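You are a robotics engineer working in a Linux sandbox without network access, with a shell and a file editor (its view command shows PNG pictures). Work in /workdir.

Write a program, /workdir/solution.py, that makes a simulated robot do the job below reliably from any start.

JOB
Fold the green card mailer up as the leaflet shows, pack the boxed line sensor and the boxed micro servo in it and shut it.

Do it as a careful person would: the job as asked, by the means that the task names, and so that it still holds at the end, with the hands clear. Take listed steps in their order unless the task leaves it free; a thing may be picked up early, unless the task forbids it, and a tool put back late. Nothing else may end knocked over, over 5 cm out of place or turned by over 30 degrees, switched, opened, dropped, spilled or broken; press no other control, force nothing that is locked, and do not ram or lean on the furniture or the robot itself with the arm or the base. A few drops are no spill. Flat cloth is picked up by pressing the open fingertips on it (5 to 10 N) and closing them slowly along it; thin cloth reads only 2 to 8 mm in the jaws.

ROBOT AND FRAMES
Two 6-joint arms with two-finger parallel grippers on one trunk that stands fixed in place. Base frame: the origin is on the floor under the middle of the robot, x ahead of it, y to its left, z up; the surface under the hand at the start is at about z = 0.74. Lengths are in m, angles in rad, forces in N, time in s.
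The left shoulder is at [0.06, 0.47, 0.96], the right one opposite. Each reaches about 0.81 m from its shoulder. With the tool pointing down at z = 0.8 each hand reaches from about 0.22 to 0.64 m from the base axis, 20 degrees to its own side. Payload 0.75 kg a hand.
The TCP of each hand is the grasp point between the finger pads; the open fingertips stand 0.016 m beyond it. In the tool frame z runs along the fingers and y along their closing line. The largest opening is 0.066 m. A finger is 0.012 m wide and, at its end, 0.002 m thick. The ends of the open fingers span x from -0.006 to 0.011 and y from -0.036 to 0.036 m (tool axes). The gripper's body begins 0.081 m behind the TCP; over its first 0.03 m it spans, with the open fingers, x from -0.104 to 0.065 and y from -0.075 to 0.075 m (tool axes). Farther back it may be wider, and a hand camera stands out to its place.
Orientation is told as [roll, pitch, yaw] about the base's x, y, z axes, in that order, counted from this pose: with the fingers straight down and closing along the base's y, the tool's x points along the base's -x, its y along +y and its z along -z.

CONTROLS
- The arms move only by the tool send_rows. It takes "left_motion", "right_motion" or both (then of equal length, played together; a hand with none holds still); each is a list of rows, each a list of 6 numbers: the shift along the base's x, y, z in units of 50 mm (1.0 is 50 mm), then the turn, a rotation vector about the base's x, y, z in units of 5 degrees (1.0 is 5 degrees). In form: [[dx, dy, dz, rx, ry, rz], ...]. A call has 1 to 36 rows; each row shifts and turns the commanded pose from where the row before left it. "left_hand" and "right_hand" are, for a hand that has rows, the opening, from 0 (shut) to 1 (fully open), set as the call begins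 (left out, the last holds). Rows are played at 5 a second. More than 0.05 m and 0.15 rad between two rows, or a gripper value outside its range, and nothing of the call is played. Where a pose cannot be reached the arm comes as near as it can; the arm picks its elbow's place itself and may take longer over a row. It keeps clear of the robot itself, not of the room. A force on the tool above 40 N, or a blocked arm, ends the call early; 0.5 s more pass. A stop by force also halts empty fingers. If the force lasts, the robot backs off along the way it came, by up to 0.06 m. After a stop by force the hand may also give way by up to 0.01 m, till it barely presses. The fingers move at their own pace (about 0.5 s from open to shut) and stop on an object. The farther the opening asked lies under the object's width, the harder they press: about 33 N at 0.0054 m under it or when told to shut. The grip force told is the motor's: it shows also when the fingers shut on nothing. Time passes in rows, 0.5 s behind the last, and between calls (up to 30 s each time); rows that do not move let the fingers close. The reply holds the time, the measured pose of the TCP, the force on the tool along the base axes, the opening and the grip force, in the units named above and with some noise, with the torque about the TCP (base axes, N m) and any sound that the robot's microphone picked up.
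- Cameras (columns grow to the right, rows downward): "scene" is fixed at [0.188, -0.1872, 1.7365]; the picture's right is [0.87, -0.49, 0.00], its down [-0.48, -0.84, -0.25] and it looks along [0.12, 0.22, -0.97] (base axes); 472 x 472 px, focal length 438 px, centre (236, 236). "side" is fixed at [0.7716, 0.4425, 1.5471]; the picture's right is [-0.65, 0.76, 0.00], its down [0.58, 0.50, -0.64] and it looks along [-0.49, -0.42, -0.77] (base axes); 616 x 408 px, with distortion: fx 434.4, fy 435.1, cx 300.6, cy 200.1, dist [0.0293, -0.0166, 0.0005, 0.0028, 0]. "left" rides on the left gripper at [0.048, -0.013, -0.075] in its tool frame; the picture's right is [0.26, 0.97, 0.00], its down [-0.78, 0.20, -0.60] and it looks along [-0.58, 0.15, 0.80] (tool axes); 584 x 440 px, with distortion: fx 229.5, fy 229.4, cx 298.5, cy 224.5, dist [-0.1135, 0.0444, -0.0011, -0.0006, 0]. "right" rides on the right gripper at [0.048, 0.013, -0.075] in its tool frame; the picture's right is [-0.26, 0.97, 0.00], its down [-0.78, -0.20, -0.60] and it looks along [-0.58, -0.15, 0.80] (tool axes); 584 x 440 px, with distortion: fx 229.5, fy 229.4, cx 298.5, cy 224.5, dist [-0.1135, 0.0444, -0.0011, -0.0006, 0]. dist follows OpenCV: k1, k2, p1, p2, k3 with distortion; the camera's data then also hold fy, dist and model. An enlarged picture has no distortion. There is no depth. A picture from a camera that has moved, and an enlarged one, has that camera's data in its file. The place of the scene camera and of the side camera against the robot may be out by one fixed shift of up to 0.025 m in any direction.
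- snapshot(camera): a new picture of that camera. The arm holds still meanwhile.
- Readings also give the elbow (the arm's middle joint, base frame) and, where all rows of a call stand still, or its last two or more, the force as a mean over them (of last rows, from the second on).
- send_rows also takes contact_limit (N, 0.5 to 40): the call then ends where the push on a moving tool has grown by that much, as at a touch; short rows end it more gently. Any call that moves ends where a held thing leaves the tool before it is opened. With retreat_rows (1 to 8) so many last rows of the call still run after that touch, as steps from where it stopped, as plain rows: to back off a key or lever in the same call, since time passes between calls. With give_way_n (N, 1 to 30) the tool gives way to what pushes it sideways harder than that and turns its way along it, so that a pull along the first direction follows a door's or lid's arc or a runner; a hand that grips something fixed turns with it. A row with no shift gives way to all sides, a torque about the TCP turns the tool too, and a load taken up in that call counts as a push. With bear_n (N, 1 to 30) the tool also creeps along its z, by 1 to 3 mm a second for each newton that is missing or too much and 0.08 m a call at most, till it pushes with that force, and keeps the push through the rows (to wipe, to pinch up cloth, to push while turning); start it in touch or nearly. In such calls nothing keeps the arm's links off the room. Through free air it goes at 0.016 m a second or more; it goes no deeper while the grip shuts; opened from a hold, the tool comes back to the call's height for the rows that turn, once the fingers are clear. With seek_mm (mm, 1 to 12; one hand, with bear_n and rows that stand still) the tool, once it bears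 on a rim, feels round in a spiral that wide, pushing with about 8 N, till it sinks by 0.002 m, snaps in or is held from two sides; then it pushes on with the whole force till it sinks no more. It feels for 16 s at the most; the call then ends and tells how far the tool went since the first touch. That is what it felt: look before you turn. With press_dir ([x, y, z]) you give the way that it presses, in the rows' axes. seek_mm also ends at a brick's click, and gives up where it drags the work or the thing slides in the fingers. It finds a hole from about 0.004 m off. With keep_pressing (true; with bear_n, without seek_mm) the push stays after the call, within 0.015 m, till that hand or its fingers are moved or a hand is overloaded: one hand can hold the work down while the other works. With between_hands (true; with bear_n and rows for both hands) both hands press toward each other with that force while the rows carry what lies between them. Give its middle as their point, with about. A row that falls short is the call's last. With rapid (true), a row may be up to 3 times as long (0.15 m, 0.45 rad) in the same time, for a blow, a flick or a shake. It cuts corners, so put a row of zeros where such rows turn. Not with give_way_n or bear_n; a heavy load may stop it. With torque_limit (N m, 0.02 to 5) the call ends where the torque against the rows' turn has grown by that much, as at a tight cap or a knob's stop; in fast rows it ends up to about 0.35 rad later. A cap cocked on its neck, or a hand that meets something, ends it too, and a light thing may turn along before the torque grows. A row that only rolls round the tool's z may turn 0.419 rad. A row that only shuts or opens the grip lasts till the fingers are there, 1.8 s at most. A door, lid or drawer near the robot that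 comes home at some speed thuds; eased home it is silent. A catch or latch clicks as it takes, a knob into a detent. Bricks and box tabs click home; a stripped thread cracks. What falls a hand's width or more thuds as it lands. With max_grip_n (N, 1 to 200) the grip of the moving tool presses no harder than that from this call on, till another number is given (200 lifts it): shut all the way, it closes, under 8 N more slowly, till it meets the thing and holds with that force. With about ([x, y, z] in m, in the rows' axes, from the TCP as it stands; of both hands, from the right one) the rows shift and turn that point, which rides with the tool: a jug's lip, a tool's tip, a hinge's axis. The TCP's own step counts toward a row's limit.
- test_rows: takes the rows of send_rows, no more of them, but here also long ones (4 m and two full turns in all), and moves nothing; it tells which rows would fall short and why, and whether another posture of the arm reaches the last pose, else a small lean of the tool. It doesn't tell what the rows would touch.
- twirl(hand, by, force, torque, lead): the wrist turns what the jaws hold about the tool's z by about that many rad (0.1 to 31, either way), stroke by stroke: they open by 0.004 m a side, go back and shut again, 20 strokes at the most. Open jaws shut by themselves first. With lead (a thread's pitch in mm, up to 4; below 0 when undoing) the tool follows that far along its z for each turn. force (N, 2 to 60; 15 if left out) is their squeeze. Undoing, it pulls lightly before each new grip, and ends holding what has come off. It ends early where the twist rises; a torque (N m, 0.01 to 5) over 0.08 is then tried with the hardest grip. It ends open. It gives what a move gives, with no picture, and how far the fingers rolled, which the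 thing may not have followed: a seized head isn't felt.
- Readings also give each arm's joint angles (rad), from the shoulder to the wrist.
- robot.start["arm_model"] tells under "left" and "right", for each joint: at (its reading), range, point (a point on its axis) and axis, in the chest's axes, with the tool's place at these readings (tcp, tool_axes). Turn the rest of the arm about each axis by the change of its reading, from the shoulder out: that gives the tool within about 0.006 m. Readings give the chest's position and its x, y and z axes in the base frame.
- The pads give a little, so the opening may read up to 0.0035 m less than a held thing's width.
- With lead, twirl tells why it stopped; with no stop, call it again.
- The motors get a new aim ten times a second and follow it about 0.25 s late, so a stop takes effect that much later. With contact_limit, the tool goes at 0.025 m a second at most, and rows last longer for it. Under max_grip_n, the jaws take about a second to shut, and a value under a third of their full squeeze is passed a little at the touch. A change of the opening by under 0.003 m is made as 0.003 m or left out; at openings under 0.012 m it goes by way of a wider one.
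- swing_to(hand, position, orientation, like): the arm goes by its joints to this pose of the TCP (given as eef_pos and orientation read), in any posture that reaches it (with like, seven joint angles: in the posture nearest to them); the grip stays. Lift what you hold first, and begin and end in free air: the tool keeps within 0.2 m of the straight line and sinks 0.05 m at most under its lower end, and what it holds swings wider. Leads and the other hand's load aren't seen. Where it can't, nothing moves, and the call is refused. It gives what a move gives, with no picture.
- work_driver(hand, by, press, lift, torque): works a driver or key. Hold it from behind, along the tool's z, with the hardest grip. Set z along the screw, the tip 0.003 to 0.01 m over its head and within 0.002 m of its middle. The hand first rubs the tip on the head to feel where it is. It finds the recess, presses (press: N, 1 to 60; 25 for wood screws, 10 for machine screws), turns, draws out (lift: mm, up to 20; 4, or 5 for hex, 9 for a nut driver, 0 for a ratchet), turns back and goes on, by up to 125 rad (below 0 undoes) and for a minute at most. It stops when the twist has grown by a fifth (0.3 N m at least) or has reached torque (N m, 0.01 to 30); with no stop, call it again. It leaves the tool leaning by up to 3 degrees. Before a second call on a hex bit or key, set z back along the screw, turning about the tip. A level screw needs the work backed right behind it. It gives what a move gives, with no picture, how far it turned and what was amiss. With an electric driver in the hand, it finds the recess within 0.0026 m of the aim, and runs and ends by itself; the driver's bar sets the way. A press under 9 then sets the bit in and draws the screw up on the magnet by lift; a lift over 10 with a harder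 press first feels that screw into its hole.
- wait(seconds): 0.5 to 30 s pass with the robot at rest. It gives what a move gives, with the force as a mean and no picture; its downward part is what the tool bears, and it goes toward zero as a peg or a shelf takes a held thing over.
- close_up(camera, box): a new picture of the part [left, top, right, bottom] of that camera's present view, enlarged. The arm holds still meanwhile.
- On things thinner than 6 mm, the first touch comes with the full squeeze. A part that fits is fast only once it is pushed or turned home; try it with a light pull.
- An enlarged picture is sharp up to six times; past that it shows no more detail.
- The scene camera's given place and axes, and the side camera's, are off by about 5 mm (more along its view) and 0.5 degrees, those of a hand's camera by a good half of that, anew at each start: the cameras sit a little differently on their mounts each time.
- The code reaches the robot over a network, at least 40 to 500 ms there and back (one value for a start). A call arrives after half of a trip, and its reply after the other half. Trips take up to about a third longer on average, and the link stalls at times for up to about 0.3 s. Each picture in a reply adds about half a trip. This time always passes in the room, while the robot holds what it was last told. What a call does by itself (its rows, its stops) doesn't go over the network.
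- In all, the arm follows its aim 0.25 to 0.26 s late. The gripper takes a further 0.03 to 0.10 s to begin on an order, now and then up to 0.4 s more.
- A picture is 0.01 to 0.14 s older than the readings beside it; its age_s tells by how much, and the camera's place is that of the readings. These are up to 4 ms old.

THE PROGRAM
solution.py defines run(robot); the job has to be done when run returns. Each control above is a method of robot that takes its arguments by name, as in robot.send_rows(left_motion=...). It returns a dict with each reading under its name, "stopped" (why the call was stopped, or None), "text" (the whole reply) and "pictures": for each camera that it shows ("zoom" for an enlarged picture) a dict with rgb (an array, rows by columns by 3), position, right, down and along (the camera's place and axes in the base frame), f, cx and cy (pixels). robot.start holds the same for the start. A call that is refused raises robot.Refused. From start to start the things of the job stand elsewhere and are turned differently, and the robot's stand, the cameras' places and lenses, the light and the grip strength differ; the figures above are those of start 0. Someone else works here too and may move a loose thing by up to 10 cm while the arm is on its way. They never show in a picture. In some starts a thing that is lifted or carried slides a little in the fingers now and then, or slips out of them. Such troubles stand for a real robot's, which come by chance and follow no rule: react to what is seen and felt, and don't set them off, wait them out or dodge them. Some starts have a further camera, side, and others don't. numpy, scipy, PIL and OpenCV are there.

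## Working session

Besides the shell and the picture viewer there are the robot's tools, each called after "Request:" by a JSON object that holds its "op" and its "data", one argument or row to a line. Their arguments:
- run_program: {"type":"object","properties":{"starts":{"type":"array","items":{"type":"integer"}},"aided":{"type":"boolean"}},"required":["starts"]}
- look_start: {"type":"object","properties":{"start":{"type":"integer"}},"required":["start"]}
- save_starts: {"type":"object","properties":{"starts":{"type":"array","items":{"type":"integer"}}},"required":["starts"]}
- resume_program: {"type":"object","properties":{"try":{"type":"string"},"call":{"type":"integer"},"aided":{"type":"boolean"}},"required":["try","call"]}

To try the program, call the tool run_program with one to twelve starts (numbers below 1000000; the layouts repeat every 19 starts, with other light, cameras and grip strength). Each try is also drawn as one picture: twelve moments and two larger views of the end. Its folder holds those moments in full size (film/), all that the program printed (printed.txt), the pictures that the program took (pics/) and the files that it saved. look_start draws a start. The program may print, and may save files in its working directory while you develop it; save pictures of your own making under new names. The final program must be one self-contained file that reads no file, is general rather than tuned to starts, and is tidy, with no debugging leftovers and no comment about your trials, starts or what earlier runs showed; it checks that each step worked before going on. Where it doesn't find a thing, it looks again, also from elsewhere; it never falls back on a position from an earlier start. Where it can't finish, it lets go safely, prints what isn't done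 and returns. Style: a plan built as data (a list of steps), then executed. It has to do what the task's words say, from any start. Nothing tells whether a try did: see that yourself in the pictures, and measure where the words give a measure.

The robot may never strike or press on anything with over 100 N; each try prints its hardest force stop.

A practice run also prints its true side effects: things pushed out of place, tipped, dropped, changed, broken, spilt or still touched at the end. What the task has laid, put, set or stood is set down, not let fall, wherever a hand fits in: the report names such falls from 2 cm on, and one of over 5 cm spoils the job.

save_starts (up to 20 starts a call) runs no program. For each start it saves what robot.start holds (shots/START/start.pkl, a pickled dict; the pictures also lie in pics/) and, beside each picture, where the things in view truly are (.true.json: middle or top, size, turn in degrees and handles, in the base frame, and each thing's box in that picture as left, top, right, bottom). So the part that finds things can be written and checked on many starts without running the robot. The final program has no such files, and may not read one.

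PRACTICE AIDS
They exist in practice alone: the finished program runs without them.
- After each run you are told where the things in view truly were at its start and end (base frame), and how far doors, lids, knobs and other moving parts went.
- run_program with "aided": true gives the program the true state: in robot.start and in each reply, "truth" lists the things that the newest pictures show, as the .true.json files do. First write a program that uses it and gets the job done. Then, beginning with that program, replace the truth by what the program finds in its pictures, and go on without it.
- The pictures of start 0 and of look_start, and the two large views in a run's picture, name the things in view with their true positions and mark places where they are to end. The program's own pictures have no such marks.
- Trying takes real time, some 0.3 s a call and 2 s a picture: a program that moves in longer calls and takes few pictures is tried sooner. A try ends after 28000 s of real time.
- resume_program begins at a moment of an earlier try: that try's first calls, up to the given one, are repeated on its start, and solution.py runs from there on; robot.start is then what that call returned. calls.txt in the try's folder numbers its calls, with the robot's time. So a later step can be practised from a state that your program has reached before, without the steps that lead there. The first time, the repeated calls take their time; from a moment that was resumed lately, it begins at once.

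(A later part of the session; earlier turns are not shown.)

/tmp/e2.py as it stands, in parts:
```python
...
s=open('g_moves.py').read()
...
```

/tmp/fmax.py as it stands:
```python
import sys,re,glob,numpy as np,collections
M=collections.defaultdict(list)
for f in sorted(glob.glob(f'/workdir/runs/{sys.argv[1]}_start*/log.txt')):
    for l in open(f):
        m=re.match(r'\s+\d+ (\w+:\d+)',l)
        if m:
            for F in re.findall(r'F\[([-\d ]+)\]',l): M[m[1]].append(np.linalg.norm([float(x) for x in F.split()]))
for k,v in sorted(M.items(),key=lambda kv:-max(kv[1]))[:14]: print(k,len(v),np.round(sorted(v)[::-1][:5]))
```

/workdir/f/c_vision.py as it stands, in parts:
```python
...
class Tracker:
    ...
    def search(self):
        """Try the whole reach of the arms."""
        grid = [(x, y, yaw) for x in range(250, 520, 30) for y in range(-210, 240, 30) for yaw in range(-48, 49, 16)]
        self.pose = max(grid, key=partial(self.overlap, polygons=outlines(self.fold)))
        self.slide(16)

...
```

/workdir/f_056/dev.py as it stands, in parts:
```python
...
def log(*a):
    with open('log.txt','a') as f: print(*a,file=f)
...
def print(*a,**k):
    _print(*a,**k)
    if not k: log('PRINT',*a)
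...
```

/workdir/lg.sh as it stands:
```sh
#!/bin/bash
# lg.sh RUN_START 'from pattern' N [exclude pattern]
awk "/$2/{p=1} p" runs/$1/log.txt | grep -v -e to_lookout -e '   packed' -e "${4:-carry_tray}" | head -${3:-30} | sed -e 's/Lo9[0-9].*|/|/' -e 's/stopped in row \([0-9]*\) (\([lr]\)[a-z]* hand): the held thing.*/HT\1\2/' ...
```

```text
Setback while trying to roll the left side wall over: stopped in row 4 (left hand): the force on the tool passed its limit at 50 N (the readings are from after the stop); the commanded pose is now the measured one
The mailer is folded, packed and shut.
t 1009.6 {'square the mailer up': 3, 'roll the left side wall over': 2}

start 60: the program ran to its end; ended at 820 s after 415 calls; force stops 0; side effects: none; picture: runs/056_start60/film.png
truly, at the start (base frame, m): green card mailer middle [0.367, 0.047, 0.741], turned -109.0 degrees; boxed line sensor middle [0.418, -0.215, 0.748], turned -63.0 degrees; green card mailer inside top [0.371, 0.046, 0.743], turned -109.0 degrees; boxed micro servo middle [0.398, 0.407, 0.748], turned -97.0 degrees; green card mailer right wall top middle [0.316, -0.1, 0.741], turned to 0.0 degrees (shut 90.0, open 0.0); green card mailer right inner wall middle [0.305, -0.13, 0.741], turned to 0.0 degrees (shut 90.0, open 0.0); green card mailer right outer wall middle [0.327, -0.069, 0.741], turned to -0.0 degrees (shut 90.0, open 0.0); green card mailer right back ear middle [0.407, -0.087, 0.741], turned to 0.0 degrees (shut 90.0, open 0.0); green card mailer left inner wall middle [0.429, 0.225, 0.741], turned to 0.0 degrees (shut 90.0, open 0.0); green card mailer left front ear middle [0.327, 0.182, 0.741], turned to -0.0 degrees (shut 90.0, open 0.0); green card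 mailer left wall top middle [0.419, 0.195, 0.741], turned to 0.0 degrees (shut 90.0, open 0.0); green card mailer left outer wall middle [0.408, 0.164, 0.741], turned to -0.0 degrees (shut 90.0, open 0.0); green card mailer right front ear middle [0.252, -0.033, 0.741], turned to -0.0 degrees (shut 90.0, open 0.0); green card mailer right lid wing middle [0.49, -0.105, 0.741], turned to 0.0 degrees (shut 90.0, open 0.0); green card mailer back wall middle [0.446, 0.02, 0.741], turned to -0.0 degrees (shut 90.0, open 0.0); green card mailer left back ear middle [0.482, 0.128, 0.741], turned to 0.0 degrees (shut 90.0, open 0.0)
truly, at the end (base frame, m): green card mailer middle [0.383, 0.007, 0.741], turned -88.0 degrees; boxed line sensor middle [0.383, -0.028, 0.751], turned 1.0 degrees; green card mailer inside top [0.387, 0.008, 0.743], turned -88.0 degrees; boxed micro servo middle [0.388, 0.044, 0.751], turned -177.0 degrees; green card mailer left wall top middle [0.379, 0.098, 0.801], turned to 87.3 degrees (shut 90.0, open 0.0); green card mailer right wall top middle [0.386, -0.083, 0.801], turned to 82.5 degrees (shut 90.0, open 0.0); green card mailer left front ear middle [0.347, 0.096, 0.771], turned to 89.4 degrees (shut 90.0, open 0.0); green card mailer left outer wall middle [0.379, 0.101, 0.771], turned to 89.5 degrees (shut 90.0, open 0.0); green card mailer left inner wall middle [0.38, 0.094, 0.772], turned to 92.0 degrees (shut 90.0, open 0.0); green card mailer right front ear middle [0.354, -0.084, 0.771], turned to 89.4 degrees (shut 90.0, open 0.0); green card mailer left lid wing middle [0.38, 0.088, 0.777], turned to 94.4 degrees (shut 90.0, open 0.0); green card mailer right outer wall middle [0.387, -0.086, 0.771], turned to 89.6 degrees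 (shut 90.0, open 0.0); green card mailer left back ear middle [0.409, 0.099, 0.769], turned to 89.5 degrees (shut 90.0, open 0.0); green card mailer right inner wall middle [0.386, -0.079, 0.772], turned to 96.8 degrees (shut 90.0, open 0.0); green card mailer right lid wing middle [0.387, -0.073, 0.777], turned to 94.7 degrees (shut 90.0, open 0.0); green card mailer right back ear middle [0.416, -0.081, 0.769], turned to 89.5 degrees (shut 90.0, open 0.0)
truly, parts that move: green card mailer right wall top turns from 90 (shut) to 0 (open) degrees: 0 at the start, -1 to 98.8 on the way, 82.5 at the end; green card mailer right inner wall turns from 90 (shut) to 0 (open) degrees: 0 at the start, 0 to 110 on the way, 96.8 at the end; green card mailer right outer wall turns from 90 (shut) to 0 (open) degrees: -0 at the start, -1.4 to 90.6 on the way, 89.6 at the end; green card mailer right back ear turns from 90 (shut) to 0 (open) degrees: 0 at the start, -67.2 to 154.1 on the way, 89.5 at the end; green card mailer left inner wall turns from 90 (shut) to 0 (open) degrees: 0 at the start, 0 to 109 on the way, 92 at the end; green card mailer left front ear turns from 90 (shut) to 0 (open) degrees: -0 at the start, -47.1 to 153.8 on the way, 89.4 at the end; green card mailer left wall top turns from 90 (shut) to 0 (open) degrees: 0 at the start, -0.2 to 98.8 on the way, 87.3 at the end; green card mailer left outer wall turns from 90 (shut) to 0 (open) degrees: -0 at the start, -0 to 90.6 on the way, 89.5 at the end
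The mailer is folded, packed and shut.
t 820.0 {'square the mailer up': 3}

start 61: the program ran to its end; ended at 823 s after 416 calls; force stops 0; side effects: none; picture: runs/056_start61/film.png
truly, at the start (base frame, m): green card mailer middle [0.306, 0.0, 0.741], turned -108.0 degrees; boxed line sensor middle [0.343, -0.345, 0.748], turned -80.0 degrees; green card mailer inside top [0.31, -0.001, 0.743], turned -108.0 degrees; boxed micro servo middle [0.392, 0.308, 0.748], turned -100.0 degrees; green card mailer right back ear middle [0.348, -0.134, 0.741], turned to 0.0 degrees (shut 90.0, open 0.0); green card mailer right wall top middle [0.257, -0.148, 0.741], turned to 0.0 degrees (shut 90.0, open 0.0); green card mailer right outer wall middle [0.267, -0.117, 0.741], turned to -0.0 degrees (shut 90.0, open 0.0); green card mailer right inner wall middle [0.247, -0.178, 0.741], turned to 0.0 degrees (shut 90.0, open 0.0); green card mailer right lid wing middle [0.431, -0.151, 0.741], turned to 0.0 degrees (shut 90.0, open 0.0); green card mailer left wall top middle [0.355, 0.148, 0.741], turned to 0.0 degrees (shut 90.0, open 0.0); green card mailer left outer wall middle [0.345, 0.117, 0.741], turned to -0.0 degrees (shut 90.0, open 0.0); green card mailer left inner wall middle [0.365, 0.179, 0.741], turned to 0.0 degrees (shut 90.0, open 0.0); green card mailer left front ear middle [0.264, 0.134, 0.741], turned to -0.0 degrees (shut 90.0, open 0.0); green card mailer right front ear middle [0.192, -0.082, 0.741], turned to -0.0 degrees (shut 90.0, open 0.0); green card mailer back wall middle [0.385, -0.026, 0.741], turned to -0.0 degrees (shut 90.0, open 0.0); green card mailer left back ear middle [0.42, 0.082, 0.741],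 turned to 0.0 degrees (shut 90.0, open 0.0)
truly, at the end (base frame, m): green card mailer middle [0.391, 0.002, 0.741], turned -89.0 degrees; boxed line sensor middle [0.39, -0.033, 0.751], turned 1.0 degrees; green card mailer inside top [0.395, 0.002, 0.743], turned -89.0 degrees; boxed micro servo middle [0.392, 0.041, 0.751], turned -179.0 degrees; green card mailer left wall top middle [0.39, 0.092, 0.801], turned to 79.8 degrees (shut 90.0, open 0.0); green card mailer right wall top middle [0.392, -0.088, 0.8], turned to 92.0 degrees (shut 90.0, open 0.0); green card mailer left front ear middle [0.357, 0.092, 0.771], turned to 89.5 degrees (shut 90.0, open 0.0); green card mailer right front ear middle [0.36, -0.089, 0.771], turned to 89.4 degrees (shut 90.0, open 0.0); green card mailer left outer wall middle [0.39, 0.095, 0.771], turned to 89.6 degrees (shut 90.0, open 0.0); green card mailer right outer wall middle [0.392, -0.092, 0.771], turned to 89.5 degrees (shut 90.0, open 0.0); green card mailer left inner wall middle [0.39, 0.088, 0.773], turned to 99.4 degrees (shut 90.0, open 0.0); green card mailer left lid wing middle [0.39, 0.083, 0.777], turned to 92.4 degrees (shut 90.0, open 0.0); green card mailer right inner wall middle [0.392, -0.084, 0.771], turned to 87.4 degrees (shut 90.0, open 0.0); green card mailer right lid wing middle [0.393, -0.078, 0.777], turned to 95.1 degrees (shut 90.0, open 0.0); green card mailer left back ear middle [0.419, 0.092, 0.769], turned to 89.5 degrees (shut 90.0, open 0.0); green card mailer right back ear middle [0.422, -0.088, 0.769], turned to 89.5 degrees (shut 90.0, open 0.0)
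truly, parts that move: green card mailer right back ear turns from 90 (shut) to 0 (open) degrees: 0 at the start, -63 to 156.3 on the way, 89.5 at the end; green card mailer right wall top turns from 90 (shut) to 0 (open) degrees: 0 at the start, -1 to 97.7 on the way, 92 at the end; green card mailer right outer wall turns from 90 (shut) to 0 (open) degrees: -0 at the start, -0.9 to 91.7 on the way, 89.5 at the end; green card mailer right inner wall turns from 90 (shut) to 0 (open) degrees: 0 at the start, 0 to 100.4 on the way, 87.4 at the end; green card mailer right lid wing turns from 90 (shut) to 0 (open) degrees: 0 at the start, 0 to 162 on the way, 95.1 at the end; green card mailer left wall top turns from 90 (shut) to 0 (open) degrees: 0 at the start, -0.2 to 95.2 on the way, 79.8 at the end; green card mailer left outer wall turns from 90 (shut) to 0 (open) degrees: -0 at the start, -0 to 91.6 on the way, 89.6 at the end; green card mailer left inner wall turns from 90 (shut) to 0 (open) degrees: 0 at the start, 0 to 110.6 on the way, 99.4 at the end
The mailer is folded, packed and shut.
t 822.9 {'square the mailer up': 3}
```

```bash
cd /workdir; for s in {50..61}; do grep -h 'shut_lid' runs/056_start$s/log.txt | tail -1 | sed -e 's/Lo9[0-9].*//' | grep -o 'M\[.*' | cut -c1-60 | tr '\n' ' '; grep SURVEY runs/056_start$s/log.txt | tail -1 | cut -c1-70; done; grep -h -o 'q0\.[0-9]*' runs/056_start*/log.txt | sort | head -8 | tr '\n' ' '; python3 /tmp/fmax.py 056 | head -6
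```

```text
M[383 5 3] F86 B91 lid91 tk88  872.0 SURVEY [384.4 4.1 2.8] q0.85 F88 B91 lid93 tk88 Lo90 Lt84 Li95 L
M[396 12 -3] F86 B91 lid91 tk88 Rt86 Ri93  822.2 SURVEY [395.9 5.8 -3.2] q0.84 F87 B91 lid85 tk88 Lo90 Lt84 Li95 
M[393 3 -1] F86 B91 lid91 tk88  931.4 SURVEY [396.7 2.1 -0.6] q0.78 F86 B91 lid88 tk88 Lo90 Lt84 Li95 
M[384 -9 -1] F86 B91 lid91 tk88  1082.3 SURVEY [385.8 -5.0 -0.5] q0.91 F87 B92 lid91 tk88 Lo90 Lt84 Li9
M[396 5 0] F89 B91 lid91 tk88  1016.7 SURVEY [396.5 3.2 -0.9] q0.89 F89 B91 lid88 tk88 Lo90 Lt84 Li95
M[395 1 1] F85 B91 lid91 tk88 Rt87 Ri93  980.5 SURVEY [393.3 4.5 1.4] q0.88 F86 B91 lid84 tk88 Lo90 Lt84 Li95 L
M[394 7 -3] F86 B91 lid91 tk88  878.9 SURVEY [396.7 4.5 -3.6] q0.85 F88 B91 lid88 tk88 Lo90 Lt84 Li95 
M[383 7 2] F86 B91 lid91 tk88  866.9 SURVEY [385.2 1.4 1.2] q0.91 F87 B91 lid92 tk88 Lo90 Lt84 Li95 L
M[395 8 -2] F88 B91 lid91 tk88  986.9 SURVEY [396.3 9.0 -2.4] q0.90 F89 B92 lid88 tk88 Lo90 Lt84 Li95 
M[396 -9 -1] F86 B91 lid91 tk88  1009.6 SURVEY [396.7 -6.3 -0.4] q0.72 F86 B92 lid90 tk88 Lo90 Lt84 Li9
M[383 7 2] F86 B91 lid91 tk88  820.0 SURVEY [385.0 3.2 1.6] q0.89 F87 B92 lid84 tk88 Lo90 Lt84 Li95 L
M[391 2 1] F86 B91 lid91 tk88 Rt92 Ri87  822.9 SURVEY [393.5 0.1 0.3] q0.87 F86 B91 lid91 tk88 Lo90 Lt84 Li95 L
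q0.64 q0.69 q0.70 q0.71 q0.72 q0.73 q0.73 q0.75 set_front_wall:1155 24 [34. 32. 32. 31. 30.]
roll_side:1282 26 [31.  6.  6.  6.  6.]
raise_wing:1058 28 [31. 28. 28. 28. 27.]
crease_walls:1088 24 [28. 28. 28. 27. 26.]
crease_walls:1098 12 [28. 27. 26. 26. 26.]
raise_side:1244 50 [28. 25. 25. 24. 24.]
```

```bash
cd /workdir; grep -B3 -A0 'STEP roll the left side wall over 0' runs/056_start59/log.txt | grep SURVEY | cut -c1-220; ./lg.sh 056_start59 'STEP roll the left side wall over 0' 24
```

```text
547.3 SURVEY [402.1 3.3 1.0] q0.81 F91 B83 lid3 Lo46 Lt8 Li19 Lfe93 Lbe92 Lw5 Ro49 Rt3 Ri17 Rfe97 Rbe93 | dpose[-0.9 4.3 -0.0] Li:1/19 Ri:1/17 Lt:24/8 Rt:22/3
STEP roll the left side wall over 0
  556 roll_side:1270 l[-6 196 122]e[-1 -2 -0]F[0 -1 1]g48 r[-14 -32 95]e[-0 1 -0]F[-3 -3 0]g0 M[403 -1 1] F92 B84 
  558 roll_side:1271 l[-6 196 81]e[-1 -1 1]F[1 -1 1]g48 r[-1 -34 13]e[-1 -1 -1]F[-3 -3 2]g0 M[403 -1 1] F92 B84 
  561 roll_side:1272 r[-0 -35 5]e[-0 -2 -0]F[-0 0 17]g0 M[403 0 1] F92 B84 
  563 roll_side:1273 l[-4 102 82]e[0 2 -1]F[-2 4 1]g48 M[403 -1 1] F92 B84 Lo90 Lt32 
  564 roll_side:1275 l[-2 88 73]e[2 4 -1]F[-3 6 2]g48 M[403 -1 1] F92 B84 Lo90 Lt56 Li10 
  566 roll_side:1276 l[-1 80 66]e[2 4 1]F[-2 6 3]g48 M[403 -1 1] F92 B84 Lo90 Lt69 Li16 
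  569 roll_side:1277 r[-12 -99 142]e[3 1 2]F[2 4 -1]g0 M[403 -2 1] F92 B84 Lo90 Lt70 Li15 
  581 roll_side:1278 r[107 -185 123]e[2 -0 -2]F[-5 -1 -0]g0 M[403 -4 1] F92 B84 Lo90 Lt72 Li13 
  583 roll_side:1279 r[108 -76 84]e[-0 2 -1]F[-6 -5 2]g0 M[403 -4 1] F92 B84 Lo90 Lt72 Li13 
  585 roll_side:1280 r[65 -80 83]e[3 -1 -2]F[6 2 -2]g0 M[403 -4 1] F92 B84 Lo90 Lt72 Li12 
  586 roll_side:1281 l[2 70 64]e[5 -5 19]F[-6 9 18]g47 M[405 -9 0] F92 B84 Lo90 Lt73 Li20 
  588 roll_side:1282 l[6 63 64]e[9 -13 36]F[-8 11 28]g38 M[408 -11 -1] F92 B84 Lo90 Lt72 Li21 Rw4 
  589 roll_side:1283 l[8 63 65]e[-1 -0 -0]F[-1 2 3]g34 M[408 -13 -2] F92 B91 Lo89 Lt72 Li20 STOP 4 (left hand): the force on the tool passed its limit at 50 N (the readings are from after th
PRINT Setback while trying to roll the left side wall over: STOP 4 (left hand): the force on the tool passed its limit at 50 N (the readings are from after the stop); the commanded pose is n
  590 withdraw:965 l[7 63 65]e[-1 -0 -0]F[2 -2 2]g46 r[65 -79 84]e[-0 -0 0]F[-2 0 1]g8 M[406 -19 -3] F92 B91 Lo89 Lt73 Li18 
  594 withdraw:966 l[9 197 167]e[-1 0 -3]F[3 -3 1]g46 r[36 -203 168]e[1 1 -2]F[4 2 -2]g8 M[398 -38 2] F92 B91 Lo51 Lt41 Li8 Ro44 
600.3 SURVEY [397.4 -33.7 2.2] q0.82 F91 B92 Lo58 Lt38 Li7 Lfe94 Lbe91 Lw3 Ro46 Rt4 Ri16 Rfe95 Rbe90 | dpose[-0.6 4.3 0.2] Ri:1/16 Rt:22/4 Lo:51/58
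622.6 SURVEY [392.5 -2.5 -1.2] q0.79 F85 B91 Lo53 Lt42 Li6 Lfe92 Lbe91 Lw3 Ro46 Rt4 Ri17 Rfe97 Rbe91 | dpose[-0.5 3.5 0.8] Ri:1/17 Rt:22/4
STEP roll the left side wall over 1
  629 roll_side:1270 l[-7 172 119]e[-3 0 -4]F[1 0 1]g48 r[-17 -35 93]e[-3 -2 -2]F[-2 -3 0]g0 M[393 -6 -2] F84 B90 
  631 roll_side:1271 l[-6 172 73]e[-2 -0 -4]F[1 -1 2]g48 r[-2 -34 15]e[-2 -1 1]F[-2 -3 2]g0 M[393 -6 -2] F84 B90 
  633 roll_side:1272 r[-1 -33 5]e[-1 -0 0]F[-1 -0 18]g0 M[394 -6 -2] F84 B90 
  635 roll_side:1273 l[-4 102 72]e[-0 2 0]F[-1 4 1]g48 M[394 -6 -2] F84 B90 Lo81 Lt58 Li11 
```

View /workdir/runs/056_start59/film.png

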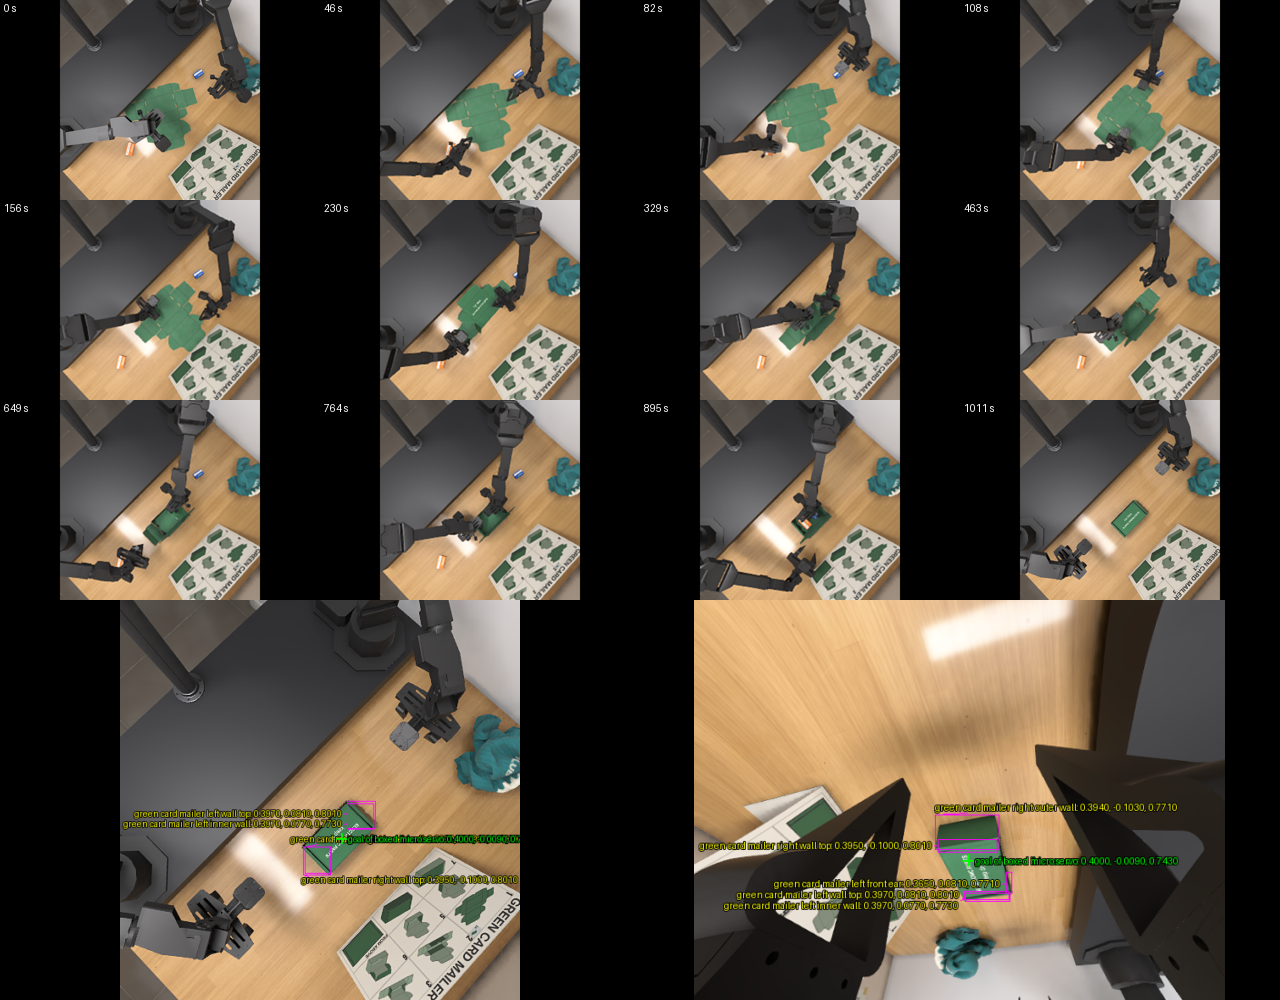

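```bash
cd /workdir; grep -e SURVEY -e STEP runs/056_start59/log.txt | cut -c1-110 | sed -n '8,26p'; grep nudge_front runs/056_start59/log.txt | cut -c1-130; echo; for r in 055 056; do for f in runs/${r}_start*/log.txt; do awk '/STEP roll the left side wall over 0/{p=1} p&&/roll_side/{match($0,/ F[0-9]+ B[0-9]+/); printf "%s ", substr($0,RSTART,RLENGTH); exit}' $f; done; echo; done
```

```text
196.9 SURVEY [346.3 8.5 2.4] q0.92 F26 B52 tk-4 Lt-3 Li6 Rt-3 Ri8 | dpose[-1.7 3.5 0.4] Li:0/6 Ri:-0/8
STEP stand the back wall up 0
241.8 SURVEY [342.8 9.3 3.5] q0.91 F26 B92 lid3 Lt-3 Li7 Lbe-27 Lw3 Rt-4 Ri7 Rbe-29 | dpose[-2.2 3.3 0.5] Li:0
258.2 SURVEY [392.3 -0.5 0.6] q0.85 F25 B88 lid7 Lo-4 Lt-3 Li10 Lbe-23 Lw9 Ro-4 Rt-4 Ri11 Rbe-25 Rw4 | dpose[-
STEP stand the front wall up 0
302.1 SURVEY [397.2 1.2 -0.4] q0.88 F92 B87 lid3 Lo-4 Li10 Lfe-30 Lbe-25 Lw3 Ro-4 Rt-4 Ri13 Rfe-31 Rbe-28 | dp
STEP turn the left back ear in 0
338.3 SURVEY [397.3 1.0 -0.4] q0.89 F92 B82 Lo-4 Li11 Lfe-29 Lbe91 Ro-4 Rt-3 Ri13 Rfe-31 Rbe-30 | dpose[-0.7 4
STEP turn the left front ear in 0
372.4 SURVEY [397.7 -1.0 -0.7] q0.82 F90 B82 Lo-4 Li11 Lfe93 Lbe92 Lw3 Ro-4 Rt-3 Ri12 Rfe-33 Rbe-30 | dpose[-1
STEP turn the right back ear in 0
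409.3 SURVEY [396.9 0.1 -0.7] q0.79 F90 B85 Lo-4 Li12 Lfe93 Lbe92 Ro-3 Rt-3 Ri9 Rfe-34 Rbe91 | dpose[-1.1 4.1 
STEP turn the right front ear in 0
447.0 SURVEY [402.6 3.4 1.2] q0.87 F77 B86 lid-3 Lo-4 Li12 Lfe94 Lbe92 Lw5 Rt-3 Ri8 Rfe94 Rbe91 | dpose[-1.4 4
STEP straighten the front wall 0
466.7 SURVEY [402.1 1.7 1.2] q0.80 F91 B87 lid-4 Lo-4 Li11 Lfe93 Lbe91 Lw4 Ro-4 Rt-3 Ri11 Rfe96 Rbe92 Rw-3 | d
STEP raise the left side wall 0
506.7 SURVEY [402.6 2.4 1.0] q0.81 F91 B84 Lo47 Lt16 Li12 Lfe93 Lbe92 Lw3 Ro-4 Rt-3 Ri11 Rfe97 Rbe93 | dpose[-
STEP raise the right side wall 0
  454 nudge_front_wall:1203 l[-90 60 84]e[-2 0 -1]F[-2 2 1]g0 r[-10 -37 103]e[-2 1 3]F[-2 -5 0]g40 M[404 -1 1] F76 B84 
  456 nudge_front_wall:1205 l[-87 54 48]e[-3 -1 0]F[-2 2 2]g0 r[4 -36 19]e[2 2 5]F[-2 -3 1]g40 M[404 -1 1] F76 B84 
  458 nudge_front_wall:1206 r[4 -37 5]e[2 1 0]F[1 3 17]g40 M[404 -1 1] F76 B84 
  460 nudge_front_wall:1207 l[-62 54 48]e[1 -1 0]F[-3 4 1]g0 M[404 -1 1] F92 B84 
  463 nudge_front_wall:1208 l[-64 156 162]e[6 -4 2]F[3 -3 -0]g0 r[-23 -109 159]e[2 1 -1]F[3 4 0]g40 M[403 -2 1] F92 B84 

 F90 B85  F84 B84  F86 B84  F87 B85  F86 B84  F84 B84  F86 B83  F85 B82  F87 B84  F92 B85  F84 B84  F84 B85 
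 F86 B83  F86 B84  F84 B84  F84 B85  F92 B85  F85 B85  F85 B83  F86 B84  F89 B84  F92 B84  F86 B84  F84 B84 
```

```bash
cd /workdir; grep -h -e 'roll_side:1276' -e 'roll_side:1281' -e 'roll_side:1282' runs/056_start*/log.txt | sed -e 's/^ *[0-9]* roll_side://' | awk '{print $1}' | sort | uniq -c; python3 - <<'EOF'
import re,glob
for ln in ('1276','1281','1282','1283'):
    print(ln,[re.search(r'e\[([-\d ]+)\]F\[([-\d ]+)\]',l).groups()[0].split()[2] for f in sorted(glob.glob('/workdir/runs/056_start*/log.txt')) for l in open(f) if 'roll_side:'+ln in l])
EOF
grep -B2 'STEP roll the right side wall over 0' runs/056_start55/log.txt | grep SURVEY| cut -c1-200;  ./lg.sh 056_start55 'STEP roll the right side wall over 0' 32 | cut -c1-150
```

```text
     26 1276
     26 1281
     26 1282
1276 ['1', '1', '-0', '2', '1', '1', '2', '3', '4', '1', '0', '1', '-1', '1', '2', '0', '2', '2', '1', '1', '0', '1', '1', '2', '1', '1']
1281 ['3', '3', '2', '4', '4', '3', '4', '5', '19', '4', '3', '3', '-0', '4', '3', '3', '5', '4', '3', '19', '3', '4', '3', '4', '3', '3']
1282 ['4', '3', '2', '4', '4', '4', '4', '4', '6', '3', '4', '5', '-1', '4', '3', '3', '4', '4', '4', '36', '2', '3', '4', '4', '3', '2']
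1283 ['3', '3', '5', '4', '5', '4', '5', '-2', '6', '5', '5', '4', '-3', '4', '4', '6', '4', '4', '6', '-0', '5', '3', '6', '4', '1', '2']
590.5 SURVEY [400.0 -3.6 0.2] q0.88 F86 B89 Lo90 Lt84 Li95 Lfe90 Lbe90 Lw5 Ro44 Rt9 Ri17 Rfe90 Rbe95 | dpose[-1.0 3.4 0.2] Ri:4/17 Rt:23/9
STEP roll the right side wall over 0
  596 roll_side:1270 r[-1 -204 123]e[3 -2 1]F[-0 0 1]g48 l[-16 34 92]e[-2 1 -3]F[-3 3 0]g0 M[401 -7 0] F86 B90 
  598 roll_side:1271 r[-1 -202 79]e[3 -1 1]F[0 0 1]g48 l[-0 36 13]e[-0 3 -1]F[-3 3 2]g0 M[401 -7 0] F86 B90 
  600 roll_side:1272 l[2 34 5]e[2 1 0]F[2 -3 14]g0 M[402 -7 0] F86 B90 
  603 roll_side:1273 r[-3 -103 83]e[1 -3 -0]F[-2 -4 2]g48 M[402 -7 0] F86 B90 Ro90 Rt31 
  604 roll_side:1275 r[-2 -89 73]e[2 -6 -0]F[-3 -7 2]g48 M[402 -7 0] F86 B90 Ro90 Rt54 Ri12 
  606 roll_side:1276 r[-0 -81 66]e[3 -5 1]F[-3 -6 2]g48 M[402 -7 0] F86 B90 Ro90 Rt71 Ri12 
  609 roll_side:1277 l[-12 96 140]e[3 -4 -0]F[3 -4 -1]g0 M[402 -6 0] F86 B90 Ro90 Rt72 Ri12 
  620 roll_side:1278 l[105 184 125]e[-0 -1 -0]F[-4 1 0]g0 M[402 -4 0] F86 B90 Ro90 Rt72 Ri11 
  622 roll_side:1279 l[107 73 84]e[-1 -5 -1]F[-4 3 1]g0 M[402 -4 0] F86 B90 Ro90 Rt72 Ri11 
  624 roll_side:1280 l[64 79 83]e[2 1 -2]F[6 -3 -2]g0 M[402 -4 0] F86 B90 Ro90 Rt72 Ri11 
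  626 roll_side:1281 r[-0 -78 48]e[3 -2 3]F[-2 -4 3]g48 M[402 -4 0] F86 B90 Ro90 Rt99 Ri14 
  628 roll_side:1282 r[-1 -77 33]e[2 -0 5]F[-2 -4 3]g36 M[402 -6 0] F86 B90 Ro90 Rt99 Ri39 
  629 roll_side:1283 r[-2 -82 16]e[1 1 4]F[-1 0 7]g27 M[400 -6 1] F86 B90 Ro90 Rt98 Ri61 
  631 roll_side:1285 r[-2 -86 18]e[1 2 6]F[1 2 0]g8 M[401 -2 0] F86 B90 Ro90 Rt71 Ri109 Rbe90 
  633 roll_side:1289 r[-2 -87 18]e[1 1 6]F[2 2 -0]g8 M[401 -2 0]/1 F86 B90 Ro90 Rt71 Ri109 Rbe90 
  635 roll_side:1290 r[-1 -87 17]e[2 1 12]F[-6 -4 21]g8 M[402 -2 0] F86 B90 Ro90 Rt72 Ri108 Rbe90 
  637 roll_side:1291 l[111 189 125]e[6 4 -0]F[5 -2 -2]g0 M[402 -2 0] F86 B90 Ro90 Rt72 Ri108 Rbe90 
  649 roll_side:1292 l[-14 48 111]e[-1 3 1]F[-3 3 -0]g0 M[403 -1 0] F86 B90 Ro90 Rt75 Ri105 Rbe90 
  650 roll_side:1293 l[-0 42 13]e[-0 2 -1]F[-3 4 0]g0 M[403 -1 0] F86 B90 Ro90 Rt75 Ri105 Rbe90 
  652 roll_side:1294 l[1 42 5]e[1 2 0]F[-2 0 14]g0 M[403 -1 0] F86 B90 Ro90 Rt75 Ri105 Rbe90 
  654 roll_side:1295 r[-4 -91 12]e[-1 -1 -0]F[2 3 -2]g29 M[403 -1 0] F86 B90 Ro90 Rt76 Ri103 Rbe90 
  655 roll_side:1296 r[-1 -106 20]e[2 -2 0]F[4 3 -3]g66 M[403 -1 0] F86 B90 Ro90 Rt78 Ri102 Rbe90 
  658 roll_side:1297 r[-18 -168 151]e[2 2 1]F[3 3 -0]g66 M[403 -1 0] F86 B90 Ro90 Rt78 Ri102 Rbe90 
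  661 roll_side:1298 l[-21 109 161]e[4 -1 1]F[2 -3 -1]g0 M[404 -2 0] F86 B90 Ro90 Rt78 Ri102 Rbe90 
664.6 SURVEY [402.3 1.0 0.0] q0.86 F85 B89 | dpose[-1.7 3.0 0.0] Rt:78/65 Rfe:90/95 Ri:102/52
685.1 SURVEY [391.4 1.1 1.7] q0.83 F86 B89 | dpose[-1.6 3.1 -0.3] Rt:78/62 Ri:101/54
STEP roll the right side wall over 1
  691 roll_side:1270 r[-6 -154 117]e[-1 -2 -2]F[-3 -3 -0]g66 l[-15 32 94]e[-1 -1 -1]F[-2 3 1]g0 M[393 -2 2] F86 B90 
  693 roll_side:1271 r[-5 -152 59]e[0 0 -0]F[-0 1 2]g66 l[1 34 14]e[1 1 0]F[-3 3 2]g0 M[393 -2 2] F86 B90 
  696 roll_side:1272 l[2 33 6]e[2 -0 1]F[2 -4 15]g0 M[393 -2 2] F86 B90 
  698 roll_side:1273 r[-7 -92 55]e[-1 -2 -1]F[-3 -2 1]g66 M[393 -2 2] F86 B90 
```

```bash
cd /workdir; python3 - <<'EOF'
import re,glob
for f in sorted(glob.glob('/workdir/runs/05[56]_start*/log.txt')):
    seq=[]; out=[]; locked=False
    for l in open(f):
        if 'STEP click the left' in l: locked=True
        m=re.search(r'M\[([-\d ]+)\]\S* F(\d+) ',l)
        if 'carry_tray' in l and m: seq.append((m[1],m[2]))
        elif 'SURVEY' in l and seq:
            if not locked: out.append(f"{seq[0][0]}->{seq[-1][0]} F "+' '.join(s[1] for s in seq))
            seq=[]
    if out: print(f[14:25],' ; '.join(out))
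EOF
grep -h nudge_front_wall:120[57] runs/056_start*/log.txt | grep -o -e ' l\[.*g0 M' -e ' F[0-9]* B' | tr -d '\n' | sed 's/ B/\n/g' | paste - - | cut -c1-120
```

```text
055_start38 399 12 -1->382 6 2 F 90 90 90 90 90 90 90 90 90
055_start39 405 6 1->385 0 1 F 76 76 76 85 84 84 84 84 84
055_start40 364 8 12->440 -13 5 F 84 84 84 84 84 84 84 84 84 ; 440 -13 5->486 2 5 F 84 84 84 84 84 84 84 84 84 ; 486 2 5->536 -5 6 F 84 84 84 84 84 84 84 84 84 ; 536 -5 6->580 14 -1 F 84 84 84 84 84 84 84 84 84 ; 580 14 -1->389 -6 -2 F 84 84 84 84 84 84 83 83 83 ; 353 -18 -11->439 5 -7 F 84 84 84 84 84 84 84 84 84 ; 439 5 -7->479 -16 -4 F 84 84 84 84 84 84 84 84 84 ; 479 -16 -4->530 -8 -5 F 84 84 84 84 84 84 84 84 84 ; 530 -8 -5->579 1 -5 F 84 84 84 84 84 84 84 84 84
055_start41 397 9 -1->383 7 2 F 87 87 87 87 87 87 87 87 87
055_start42 399 12 -2->380 1 2 F 86 86 86 86 86 86 86 86 86
055_start44 378 -3 -8->378 -3 -8 F 85 ; 383 -1 -7->383 -1 -7 F 85 ; 383 -2 -6->448 16 -4 F 85 85 85 85 85 85 85 85 85 ; 464 -9 0->464 -9 0 F 85 ; 479 10 -3->479 10 -3 F 85 ; 494 -8 0->494 -8 0 F 85 ; 506 3 -2->506 3 -2 F 85 ; 510 2 -2->563 -23 -4 F 85 85 85 85 85 85 85 85 85
055_start45 403 16 -2->381 1 0 F 86 86 86 86 86 86 86 86 86 ; 356 22 -2->444 -27 -9 F 86 86 86 86 86 86 86 86 86 ; 444 -27 -9->502 -13 -6 F 86 86 86 86 86 86 86 86 86 ; 502 -13 -6->554 4 0 F 86 86 86 86 86 86 86 86 86 ; 554 4 0->598 -21 -7 F 86 86 86 86 86 86 86 86 86 ; 598 -21 -7->642 -6 -3 F 86 86 86 86 86 86 86 86 86
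055_start46 406 -8 2->385 0 -2 F 87 87 87 86 86 86 86 86 86
055_start47 404 -6 -1->389 2 -1 F 91 91 91 89 89 89 89 89 89
055_start49 403 16 0->389 7 2 F 86 86 86 86 86 86 86 86 86
056_start50 397 5 1->383 1 1 F 86 86 86 86 86 86 86 86 86
056_start52 402 2 -3->390 0 1 F 88 88 88 84 84 84 84 84 84
056_start53 403 -3 2->392 -3 1 F 92 92 92 84 84 84 84 84 84 ; 422 -11 3->381 -7 -2 F 86 86 86 86 86 86 86 86 86
056_start54 411 6 -4->393 4 2 F 85 85 85 84 84 84 84 84 84
056_start55 404 -2 0->393 -2 2 F 86 86 86 86 86 86 86 86 86
056_start57 397 12 -2->383 7 2 F 86 86 86 86 86 86 86 86 86
056_start59 398 -38 2->393 -6 -2 F 92 92 92 84 84 84 84 84 84
056_start60 398 5 2->383 7 2 F 86 86 86 86 86 86 86 86 86
056_start61 407 5 -3->391 2 1 F 80 80 80 84 84 84 84 84 84
 F77	 l[-61 55 47]e[2 -0 -1]F[-3 3 2]g0 M F92
 F84	 l[-63 56 49]e[0 1 1]F[-4 4 2]g0 M F92
 F84	 l[-63 55 48]e[-0 -0 0]F[-3 3 2]g0 M F90
 F76	 l[-62 54 48]e[1 -1 0]F[-3 4 1]g0 M F92
```

```bash
cd /workdir; ./lg.sh 056_start53 'STEP crease the tuck flap 0' 27 xxx| grep -v -e carry_tray -e hold_ledge | cut -c1-170; echo; ./lg.sh 056_start53 'STEP raise a wing 0' 11 | cut -c1-170;  ./lg.sh 056_start57 'STEP raise a wing 0' 11 | cut -c1-170
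```

```text
STEP crease the tuck flap 0
  953 crease_tuck:1448 r[64 -10 258]e[2 -0 -1]F[-5 -4 -2]g59 l[3 111 114]e[3 1 -1]F[-3 1 2]g0 M[392 -8 2] F86 B89 
  961 crease_tuck:1450 r[60 0 177]e[1 1 0]F[0 -0 2]g59 M[392 -8 2] F86 B89 
  967 crease_tuck:1451 r[53 1 174]e[0 1 -1]F[1 3 -1]g3 M[417 -11 3]/2 F86 B89 lid9 tk24 HT8r
  971 crease_tuck:1452 r[47 2 166]e[0 2 -1]F[-1 -2 2]g7 M[437 -10 2]/4 F86 B91 lid19 tk53 
  973 crease_tuck:1453 r[54 -1 169]e[2 -1 -5]F[-0 -1 -1]g7 M[432 -10 3]/3 F86 B91 lid12 tk28 
  975 crease_tuck:1454 r[19 1 218]e[1 1 -3]F[1 4 -1]g24 M[422 -11 3] F86 B91 lid7 tk27 
  978 crease_tuck:1455 r[-19 -149 239]e[1 1 -1]F[2 3 1]g24 l[1 130 113]e[1 0 -2]F[2 -1 -4]g0 M[422 -11 3] F86 B91 lid7 tk27 
982.2 SURVEY [424.5 -5.8 3.7] q0.73 F86 B92 lid5 tk6 | dpose[2.5 5.2 0.7] 
1003.0 SURVEY [383.4 -3.2 -1.1] q0.87 F87 B92 lid5 tk27 | dpose[2.4 3.8 0.9] 
STEP crease the tuck flap 1
  1009 crease_tuck:1448 r[12 -9 247]e[1 1 -2]F[-3 -4 -2]g60 l[-1 110 111]e[-1 0 -4]F[-2 2 2]g0 M[381 -7 -2] F86 B91 lid7 tk27 

STEP raise a wing 0
  131 raise_wing:1053 l[177 103 96]e[0 -0 0]F[-7 6 1]g66 r[174 -46 81]e[-0 -1 1]F[-2 -2 2]g0 M[354 -1 0]  
  134 raise_wing:1054 l[178 102 26]e[1 -1 2]F[1 -1 2]g66 r[174 -46 18]e[-0 -1 -0]F[-1 -0 1]g0 M[354 -1 0]  
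  135 raise_wing:1055 l[178 102 16]e[1 -1 0]F[1 -0 1]g66 r[173 -46 11]e[-0 -1 1]F[-4 -3 2]g0 M[354 -1 0]  
  138 raise_wing:1056 l[176 103 10]e[-1 -0 1]F[0 1 10]g66 r[174 -46 6]e[-0 -1 1]F[7 6 22]g0 M[354 -1 0]  
  140 raise_wing:1058 l[175 98 10]e[-2 -2 1]F[-8 22 10]g66 r[173 -47 6]e[-1 -2 1]F[5 -5 25]g0 M[353 -1 0]  
  144 raise_wing:1060 l[193 70 52]e[17 30 -0]F[-8 13 14]g66 r[177 -53 6]e[3 -8 1]F[2 -2 23]g0 M[361 7 -5] Lw57 
  147 raise_wing:1062 l[131 179 106]e[1 -1 -4]F[4 -3 -0]g66 r[151 -89 89]e[1 1 -1]F[3 4 -2]g0 M[361 8 -5] Lw36 
151.1 SURVEY [363.2 12.7 -4.3] q0.98 Li5 Lw36 Ri4 | dpose[2.2 4.7 0.7] Li:0/5 Ri:-0/4
  155 drag_blank:1545 l[-2 182 79]e[-2 0 -1]F[1 -1 2]g0 r[1 -184 81]e[1 -2 1]F[-0 -0 1]g0 M[361 8 -5]  
  158 drag_blank:1547 l[-3 182 11]e[-3 -0 -3]F[-0 1 2]g0 r[1 -182 15]e[1 -0 1]F[-0 -0 2]g0 M[361 8 -5]  
STEP raise a wing 0
  106 raise_wing:1053 l[175 104 95]e[-2 1 -0]F[-2 3 1]g66 r[171 -45 76]e[-3 0 -4]F[-4 -3 1]g0 M[343 8 4]  
  108 raise_wing:1054 l[173 104 22]e[-4 1 -1]F[-2 1 1]g66 r[171 -44 18]e[-3 1 0]F[-2 -2 2]g0 M[343 8 4]  
  109 raise_wing:1055 l[174 103 13]e[-3 0 -2]F[-5 4 1]g66 r[170 -44 7]e[-4 1 -3]F[-4 -4 1]g0 M[343 8 4]  
  111 raise_wing:1056 l[174 103 9]e[-3 0 1]F[-8 6 10]g66 r[172 -43 5]e[-2 1 -0]F[4 6 22]g0 M[343 7 4]  
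  113 raise_wing:1058 l[176 99 8]e[-1 -1 0]F[-4 19 6]g66 r[172 -44 5]e[-2 1 0]F[5 -4 26]g0 M[343 7 4]  
  117 raise_wing:1060 l[178 40 54]e[3 0 1]F[-5 5 1]g66 r[172 -45 5]e[-2 -0 0]F[2 1 21]g0 M[344 9 3] Lw10 
  120 raise_wing:1062 l[135 177 111]e[5 -2 1]F[4 -3 -1]g66 r[154 -93 88]e[5 -2 -2]F[4 3 -1]g0 M[345 9 3] Lw10 
123.7 SURVEY [347.0 4.0 2.2] q0.98 Li4 Lw10 Ri3 | dpose[2.0 -5.0 -0.8] 
STEP raise a wing 1
  128 raise_wing:1053 l[179 103 104]e[2 0 4]F[-6 3 1]g66 r[176 -49 79]e[2 -4 -1]F[-3 -5 1]g0 M[345 9 3]  
```

```bash
cd /workdir; ./lg.sh 056_start50 'STEP raise the left side wall 0' 18 | cut -c1-170; grep -h -B7 'not between' runs/056_start{51,54,56}/log.txt | grep -v to_lookout | cut -c1-130 | grep -e LOCATE -e 'grip:' -e pick_up;  grep -h -A8 'not between' runs/056_start{51,54,56}/log.txt | grep LOCATE
```

```text
STEP raise the left side wall 0
  402 raise_side:1230 l[-1 191 63]e[-1 3 -2]F[-3 1 2]g66 r[-15 -35 94]e[-1 -2 -1]F[-3 -3 1]g0 M[398 6 0] F86 B83 
  404 raise_side:1232 l[1 190 24]e[1 2 1]F[0 -1 2]g66 r[-2 -34 17]e[-2 -1 -1]F[-2 -3 2]g0 M[398 6 0] F86 B83 
  405 raise_side:1233 l[-2 192 13]e[-2 4 -2]F[-1 2 2]g66 r[-0 -33 11]e[-0 0 1]F[-3 -4 1]g0 M[398 6 0] F86 B83 
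  407 raise_side:1234 l[-2 191 9]e[-2 4 1]F[-7 6 17]g66 r[1 -33 5]e[1 0 0]F[1 3 18]g0 M[398 6 0] F86 B83 
  409 raise_side:1235 l[-1 185 9]e[-1 0 1]F[-8 17 13]g66 r[1 -33 5]e[1 -0 0]F[1 -2 20]g0 M[398 6 0] F86 B83 
  411 raise_side:1236 l[-1 183 20]e[-1 0 -3]F[0 11 -2]g66 M[398 5 0] F86 B83 Lt5 Li6 
  413 raise_side:1237 l[-1 185 9]e[-1 -2 1]F[-4 6 11]g66 r[1 -33 5]e[1 -0 0]F[-0 0 18]g0 M[398 5 0] F86 B83 
  414 raise_side:1238 l[0 184 9]e[0 4 1]F[-8 13 11]g66 r[1 -33 5]e[1 -0 0]F[1 -2 20]g0 M[398 5 0] F86 B83 
  416 raise_side:1239 l[1 184 9]e[1 3 1]F[-6 13 4]g66 M[399 5 0] F86 B83 
  419 raise_side:1240 l[-2 148 75]e[-2 -10 -1]F[-1 1 -3]g66 M[399 5 0] F86 B83 Lt10 
  421 raise_side:1242 l[-5 64 102]e[-3 -8 1]F[-0 -1 2]g50 M[399 5 0] F86 B83 Lt10 
  422 raise_side:1244 l[-16 45 94]e[-14 -14 -3]F[-3 4 1]g50 r[1 -33 5]e[1 -0 0]F[2 -2 22]g0 M[399 5 0] F86 B83 Lt10 
  423 raise_side:1245 l[-9 41 84]e[-7 -7 -4]F[-3 3 1]g50 r[1 -33 5]e[1 -0 0]F[0 0 22]g0 M[399 5 0] F86 B83 Lt10 
  425 raise_side:1246 l[2 183 134]e[3 -5 1]F[2 -3 -1]g50 r[1 -33 5]e[1 -0 0]F[1 2 15]g0 M[399 5 0] F86 B83 Lt10 
  428 raise_side:1248 l[-18 227 173]e[2 -3 3]F[-0 0 -2]g50 r[-20 -107 161]e[5 3 1]F[2 3 -1]g0 M[399 5 0] F86 B83 Lt10 
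431.9 SURVEY [401.1 4.2 0.3] q0.87 F91 B84 Lt15 Li-4 Lfe92 Lbe93 Lw3 Ri5 Rfe90 Rbe93 | dpose[2.1 -0.8 0.3] Li:0/-4 Ri:1/5 Lt:10/15
STEP raise the left side wall 1
LOCATE boxed micro servo [344 269 -60] [341. 273. -60.   8.]
  62 pick_up:1325 l[39 386 89]e[-1 1 -1]F[0 0 0]g66 M[298 -60 4]  
  64 grip:1337 l[66 331 28]e[-3 2 -2]F[-3 2 2]g66 M[298 -60 4]  
  65 grip:1338 l[66 329 6]e[-2 1 0]F[-2 3 2]g66 M[298 -60 4]  
  68 grip:1339 l[67 329 6]e[-1 1 -0]F[-2 2 0]g0 M[298 -60 4]  
LOCATE boxed line sensor [388 -332 57] [ 391. -330. -123.    8.]
  791 pick_up:1325 r[-40 -387 93]e[0 1 3]F[1 0 1]g66 M[396 7 1]  
  794 grip:1337 r[-4 -339 31]e[1 -2 1]F[-4 -2 1]g66 M[396 7 1]  
  796 grip:1338 r[-4 -336 7]e[2 2 1]F[-1 -0 2]g66 M[396 7 1]  
  799 grip:1339 r[-5 -336 7]e[1 1 1]F[-3 -1 1]g0 M[396 7 1]  
LOCATE boxed micro servo [466 342 69] [ 456.  344. -112.    8.]
  645 pick_up:1325 l[81 399 89]e[1 -1 -1]F[-3 0 1]g66 M[391 3 -1]  
  647 grip:1337 l[58 337 33]e[3 -0 3]F[1 0 1]g66 M[391 3 -1]  
  649 grip:1338 l[55 337 5]e[0 -0 -1]F[0 1 2]g66 M[391 3 -1]  
  651 grip:1339 l[55 336 5]e[0 -1 -1]F[-0 0 1]g0 M[391 3 -1]  
LOCATE boxed micro servo [414 202 108] [411. 207. -60.   8.]
LOCATE boxed line sensor [354 -258 56] [ 356. -255. -123.    8.]
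LOCATE boxed micro servo [401 372 87] [392. 374. -95.   8.]
```

```bash
cd /workdir; grep -h PRINT runs/04[5-9]_start*/log.txt runs/05*_start*/log.txt | sed -e 's/row [0-9]*//' -e 's/(the readings.*//' | cut -c1-150 | sort | uniq -c | sort -rn | head -40
```

```text
     32 PRINT Setback while trying to shut the lid: the mailer has been moved
     31 PRINT The mailer is folded, packed and shut.
     17 PRINT Setback while trying to pack the boxed micro servo: the boxed micro servo is no longer there
     13 PRINT Stopping: the mailer cannot be made out in the pictures.
      5 PRINT Setback while trying to set the boxed line sensor aside: the boxed line sensor is not between the fingers
      5 PRINT Not done: shut the lid; press the lid home
      5 PRINT Not done: roll the left side wall over; roll the right side wall over; click the left wall's tabs home; click the right wall's tabs home; pack t
      5 PRINT Not done: pack the boxed micro servo; pack the boxed line sensor; turn the left wing in; turn the right wing in; crease the tuck flap; shut the 
      5 PRINT Not done: crease the tuck flap; shut the lid
      4 PRINT Stopping: could not pack the boxed micro servo.
      3 PRINT The hands could not be drawn back fully.
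      3 PRINT Stopping: could not roll the left side wall over.
      3 PRINT Stopping: a pose was out of reach.
      3 PRINT Setback while trying to shut the lid: the tuck flap does not bend far enough
      3 PRINT Setback while trying to pack the boxed micro servo: the boxed micro servo is not between the fingers
      2 PRINT Stopping: could not raise the left side wall.
      2 PRINT Setback while trying to turn the left wing in: stopped in  (right hand): the force on the tool passed its limit at 40 N 
      2 PRINT Setback while trying to stand the back wall up: a pose was out of reach
      2 PRINT Setback while trying to set the boxed micro servo aside: the boxed micro servo is not between the fingers
      2 PRINT Setback while trying to roll the left side wall over: stopped in  (left hand): the force on the tool passed its limit at 56 N 
      2 PRINT Setback while trying to roll the left side wall over: stopped in  (left hand): the force on the tool passed its limit at 54 N 
      2 PRINT Setback while trying to roll the left side wall over: stopped in  (left hand): the force on the tool passed its limit at 52 N 
      2 PRINT Setback while trying to pack the boxed line sensor: the boxed line sensor is not between the fingers
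      2 PRINT Setback while trying to crease the front and back walls: stopped in  (right hand): the force on the tool passed its limit at 40 N 
      2 PRINT Not done: stand the back wall up; stand the front wall up; turn the left back ear in; turn the left front ear in; turn the right back ear in; tu
      2 PRINT Not done: raise the left side wall; raise the right side wall; roll the left side wall over; roll the right side wall over; click the left wall'
      1 PRINT t 997.2 {'square the mailer up': 3, 'roll the left side wall over': 2}
      1 PRINT t 996.9 {'square the mailer up': 6, 'roll the left side wall over': 4, "click the left wall's tabs home": 3}
      1 PRINT t 996.0 {'square the mailer up': 6, 'roll the right side wall over': 4, "click the right wall's tabs home": 3}
      1 PRINT t 986.9 {'square the mailer up': 2}
      1 PRINT t 980.5 {'square the mailer up': 3, 'roll the right side wall over': 2}
      1 PRINT t 972.7 {'square the mailer up': 3, 'raise a wing': 2, 'turn the left wing in': 2}
      1 PRINT t 972.6 {'square the mailer up': 21}
      1 PRINT t 965.4 {'set the boxed line sensor aside': 2, 'square the mailer up': 2}
      1 PRINT t 962.6 {'square the mailer up': 3}
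      1 PRINT t 959.4 {'set the boxed line sensor aside': 2, 'square the mailer up': 10, 'shut the lid': 2}
      1 PRINT t 957.8 {'set the boxed line sensor aside': 2, 'square the mailer up': 3, 'crease the tuck flap': 2}
      1 PRINT t 953.3 {'square the mailer up': 3}
      1 PRINT t 931.4 {'square the mailer up': 3}
      1 PRINT t 927.0 {'square the mailer up': 3}
```

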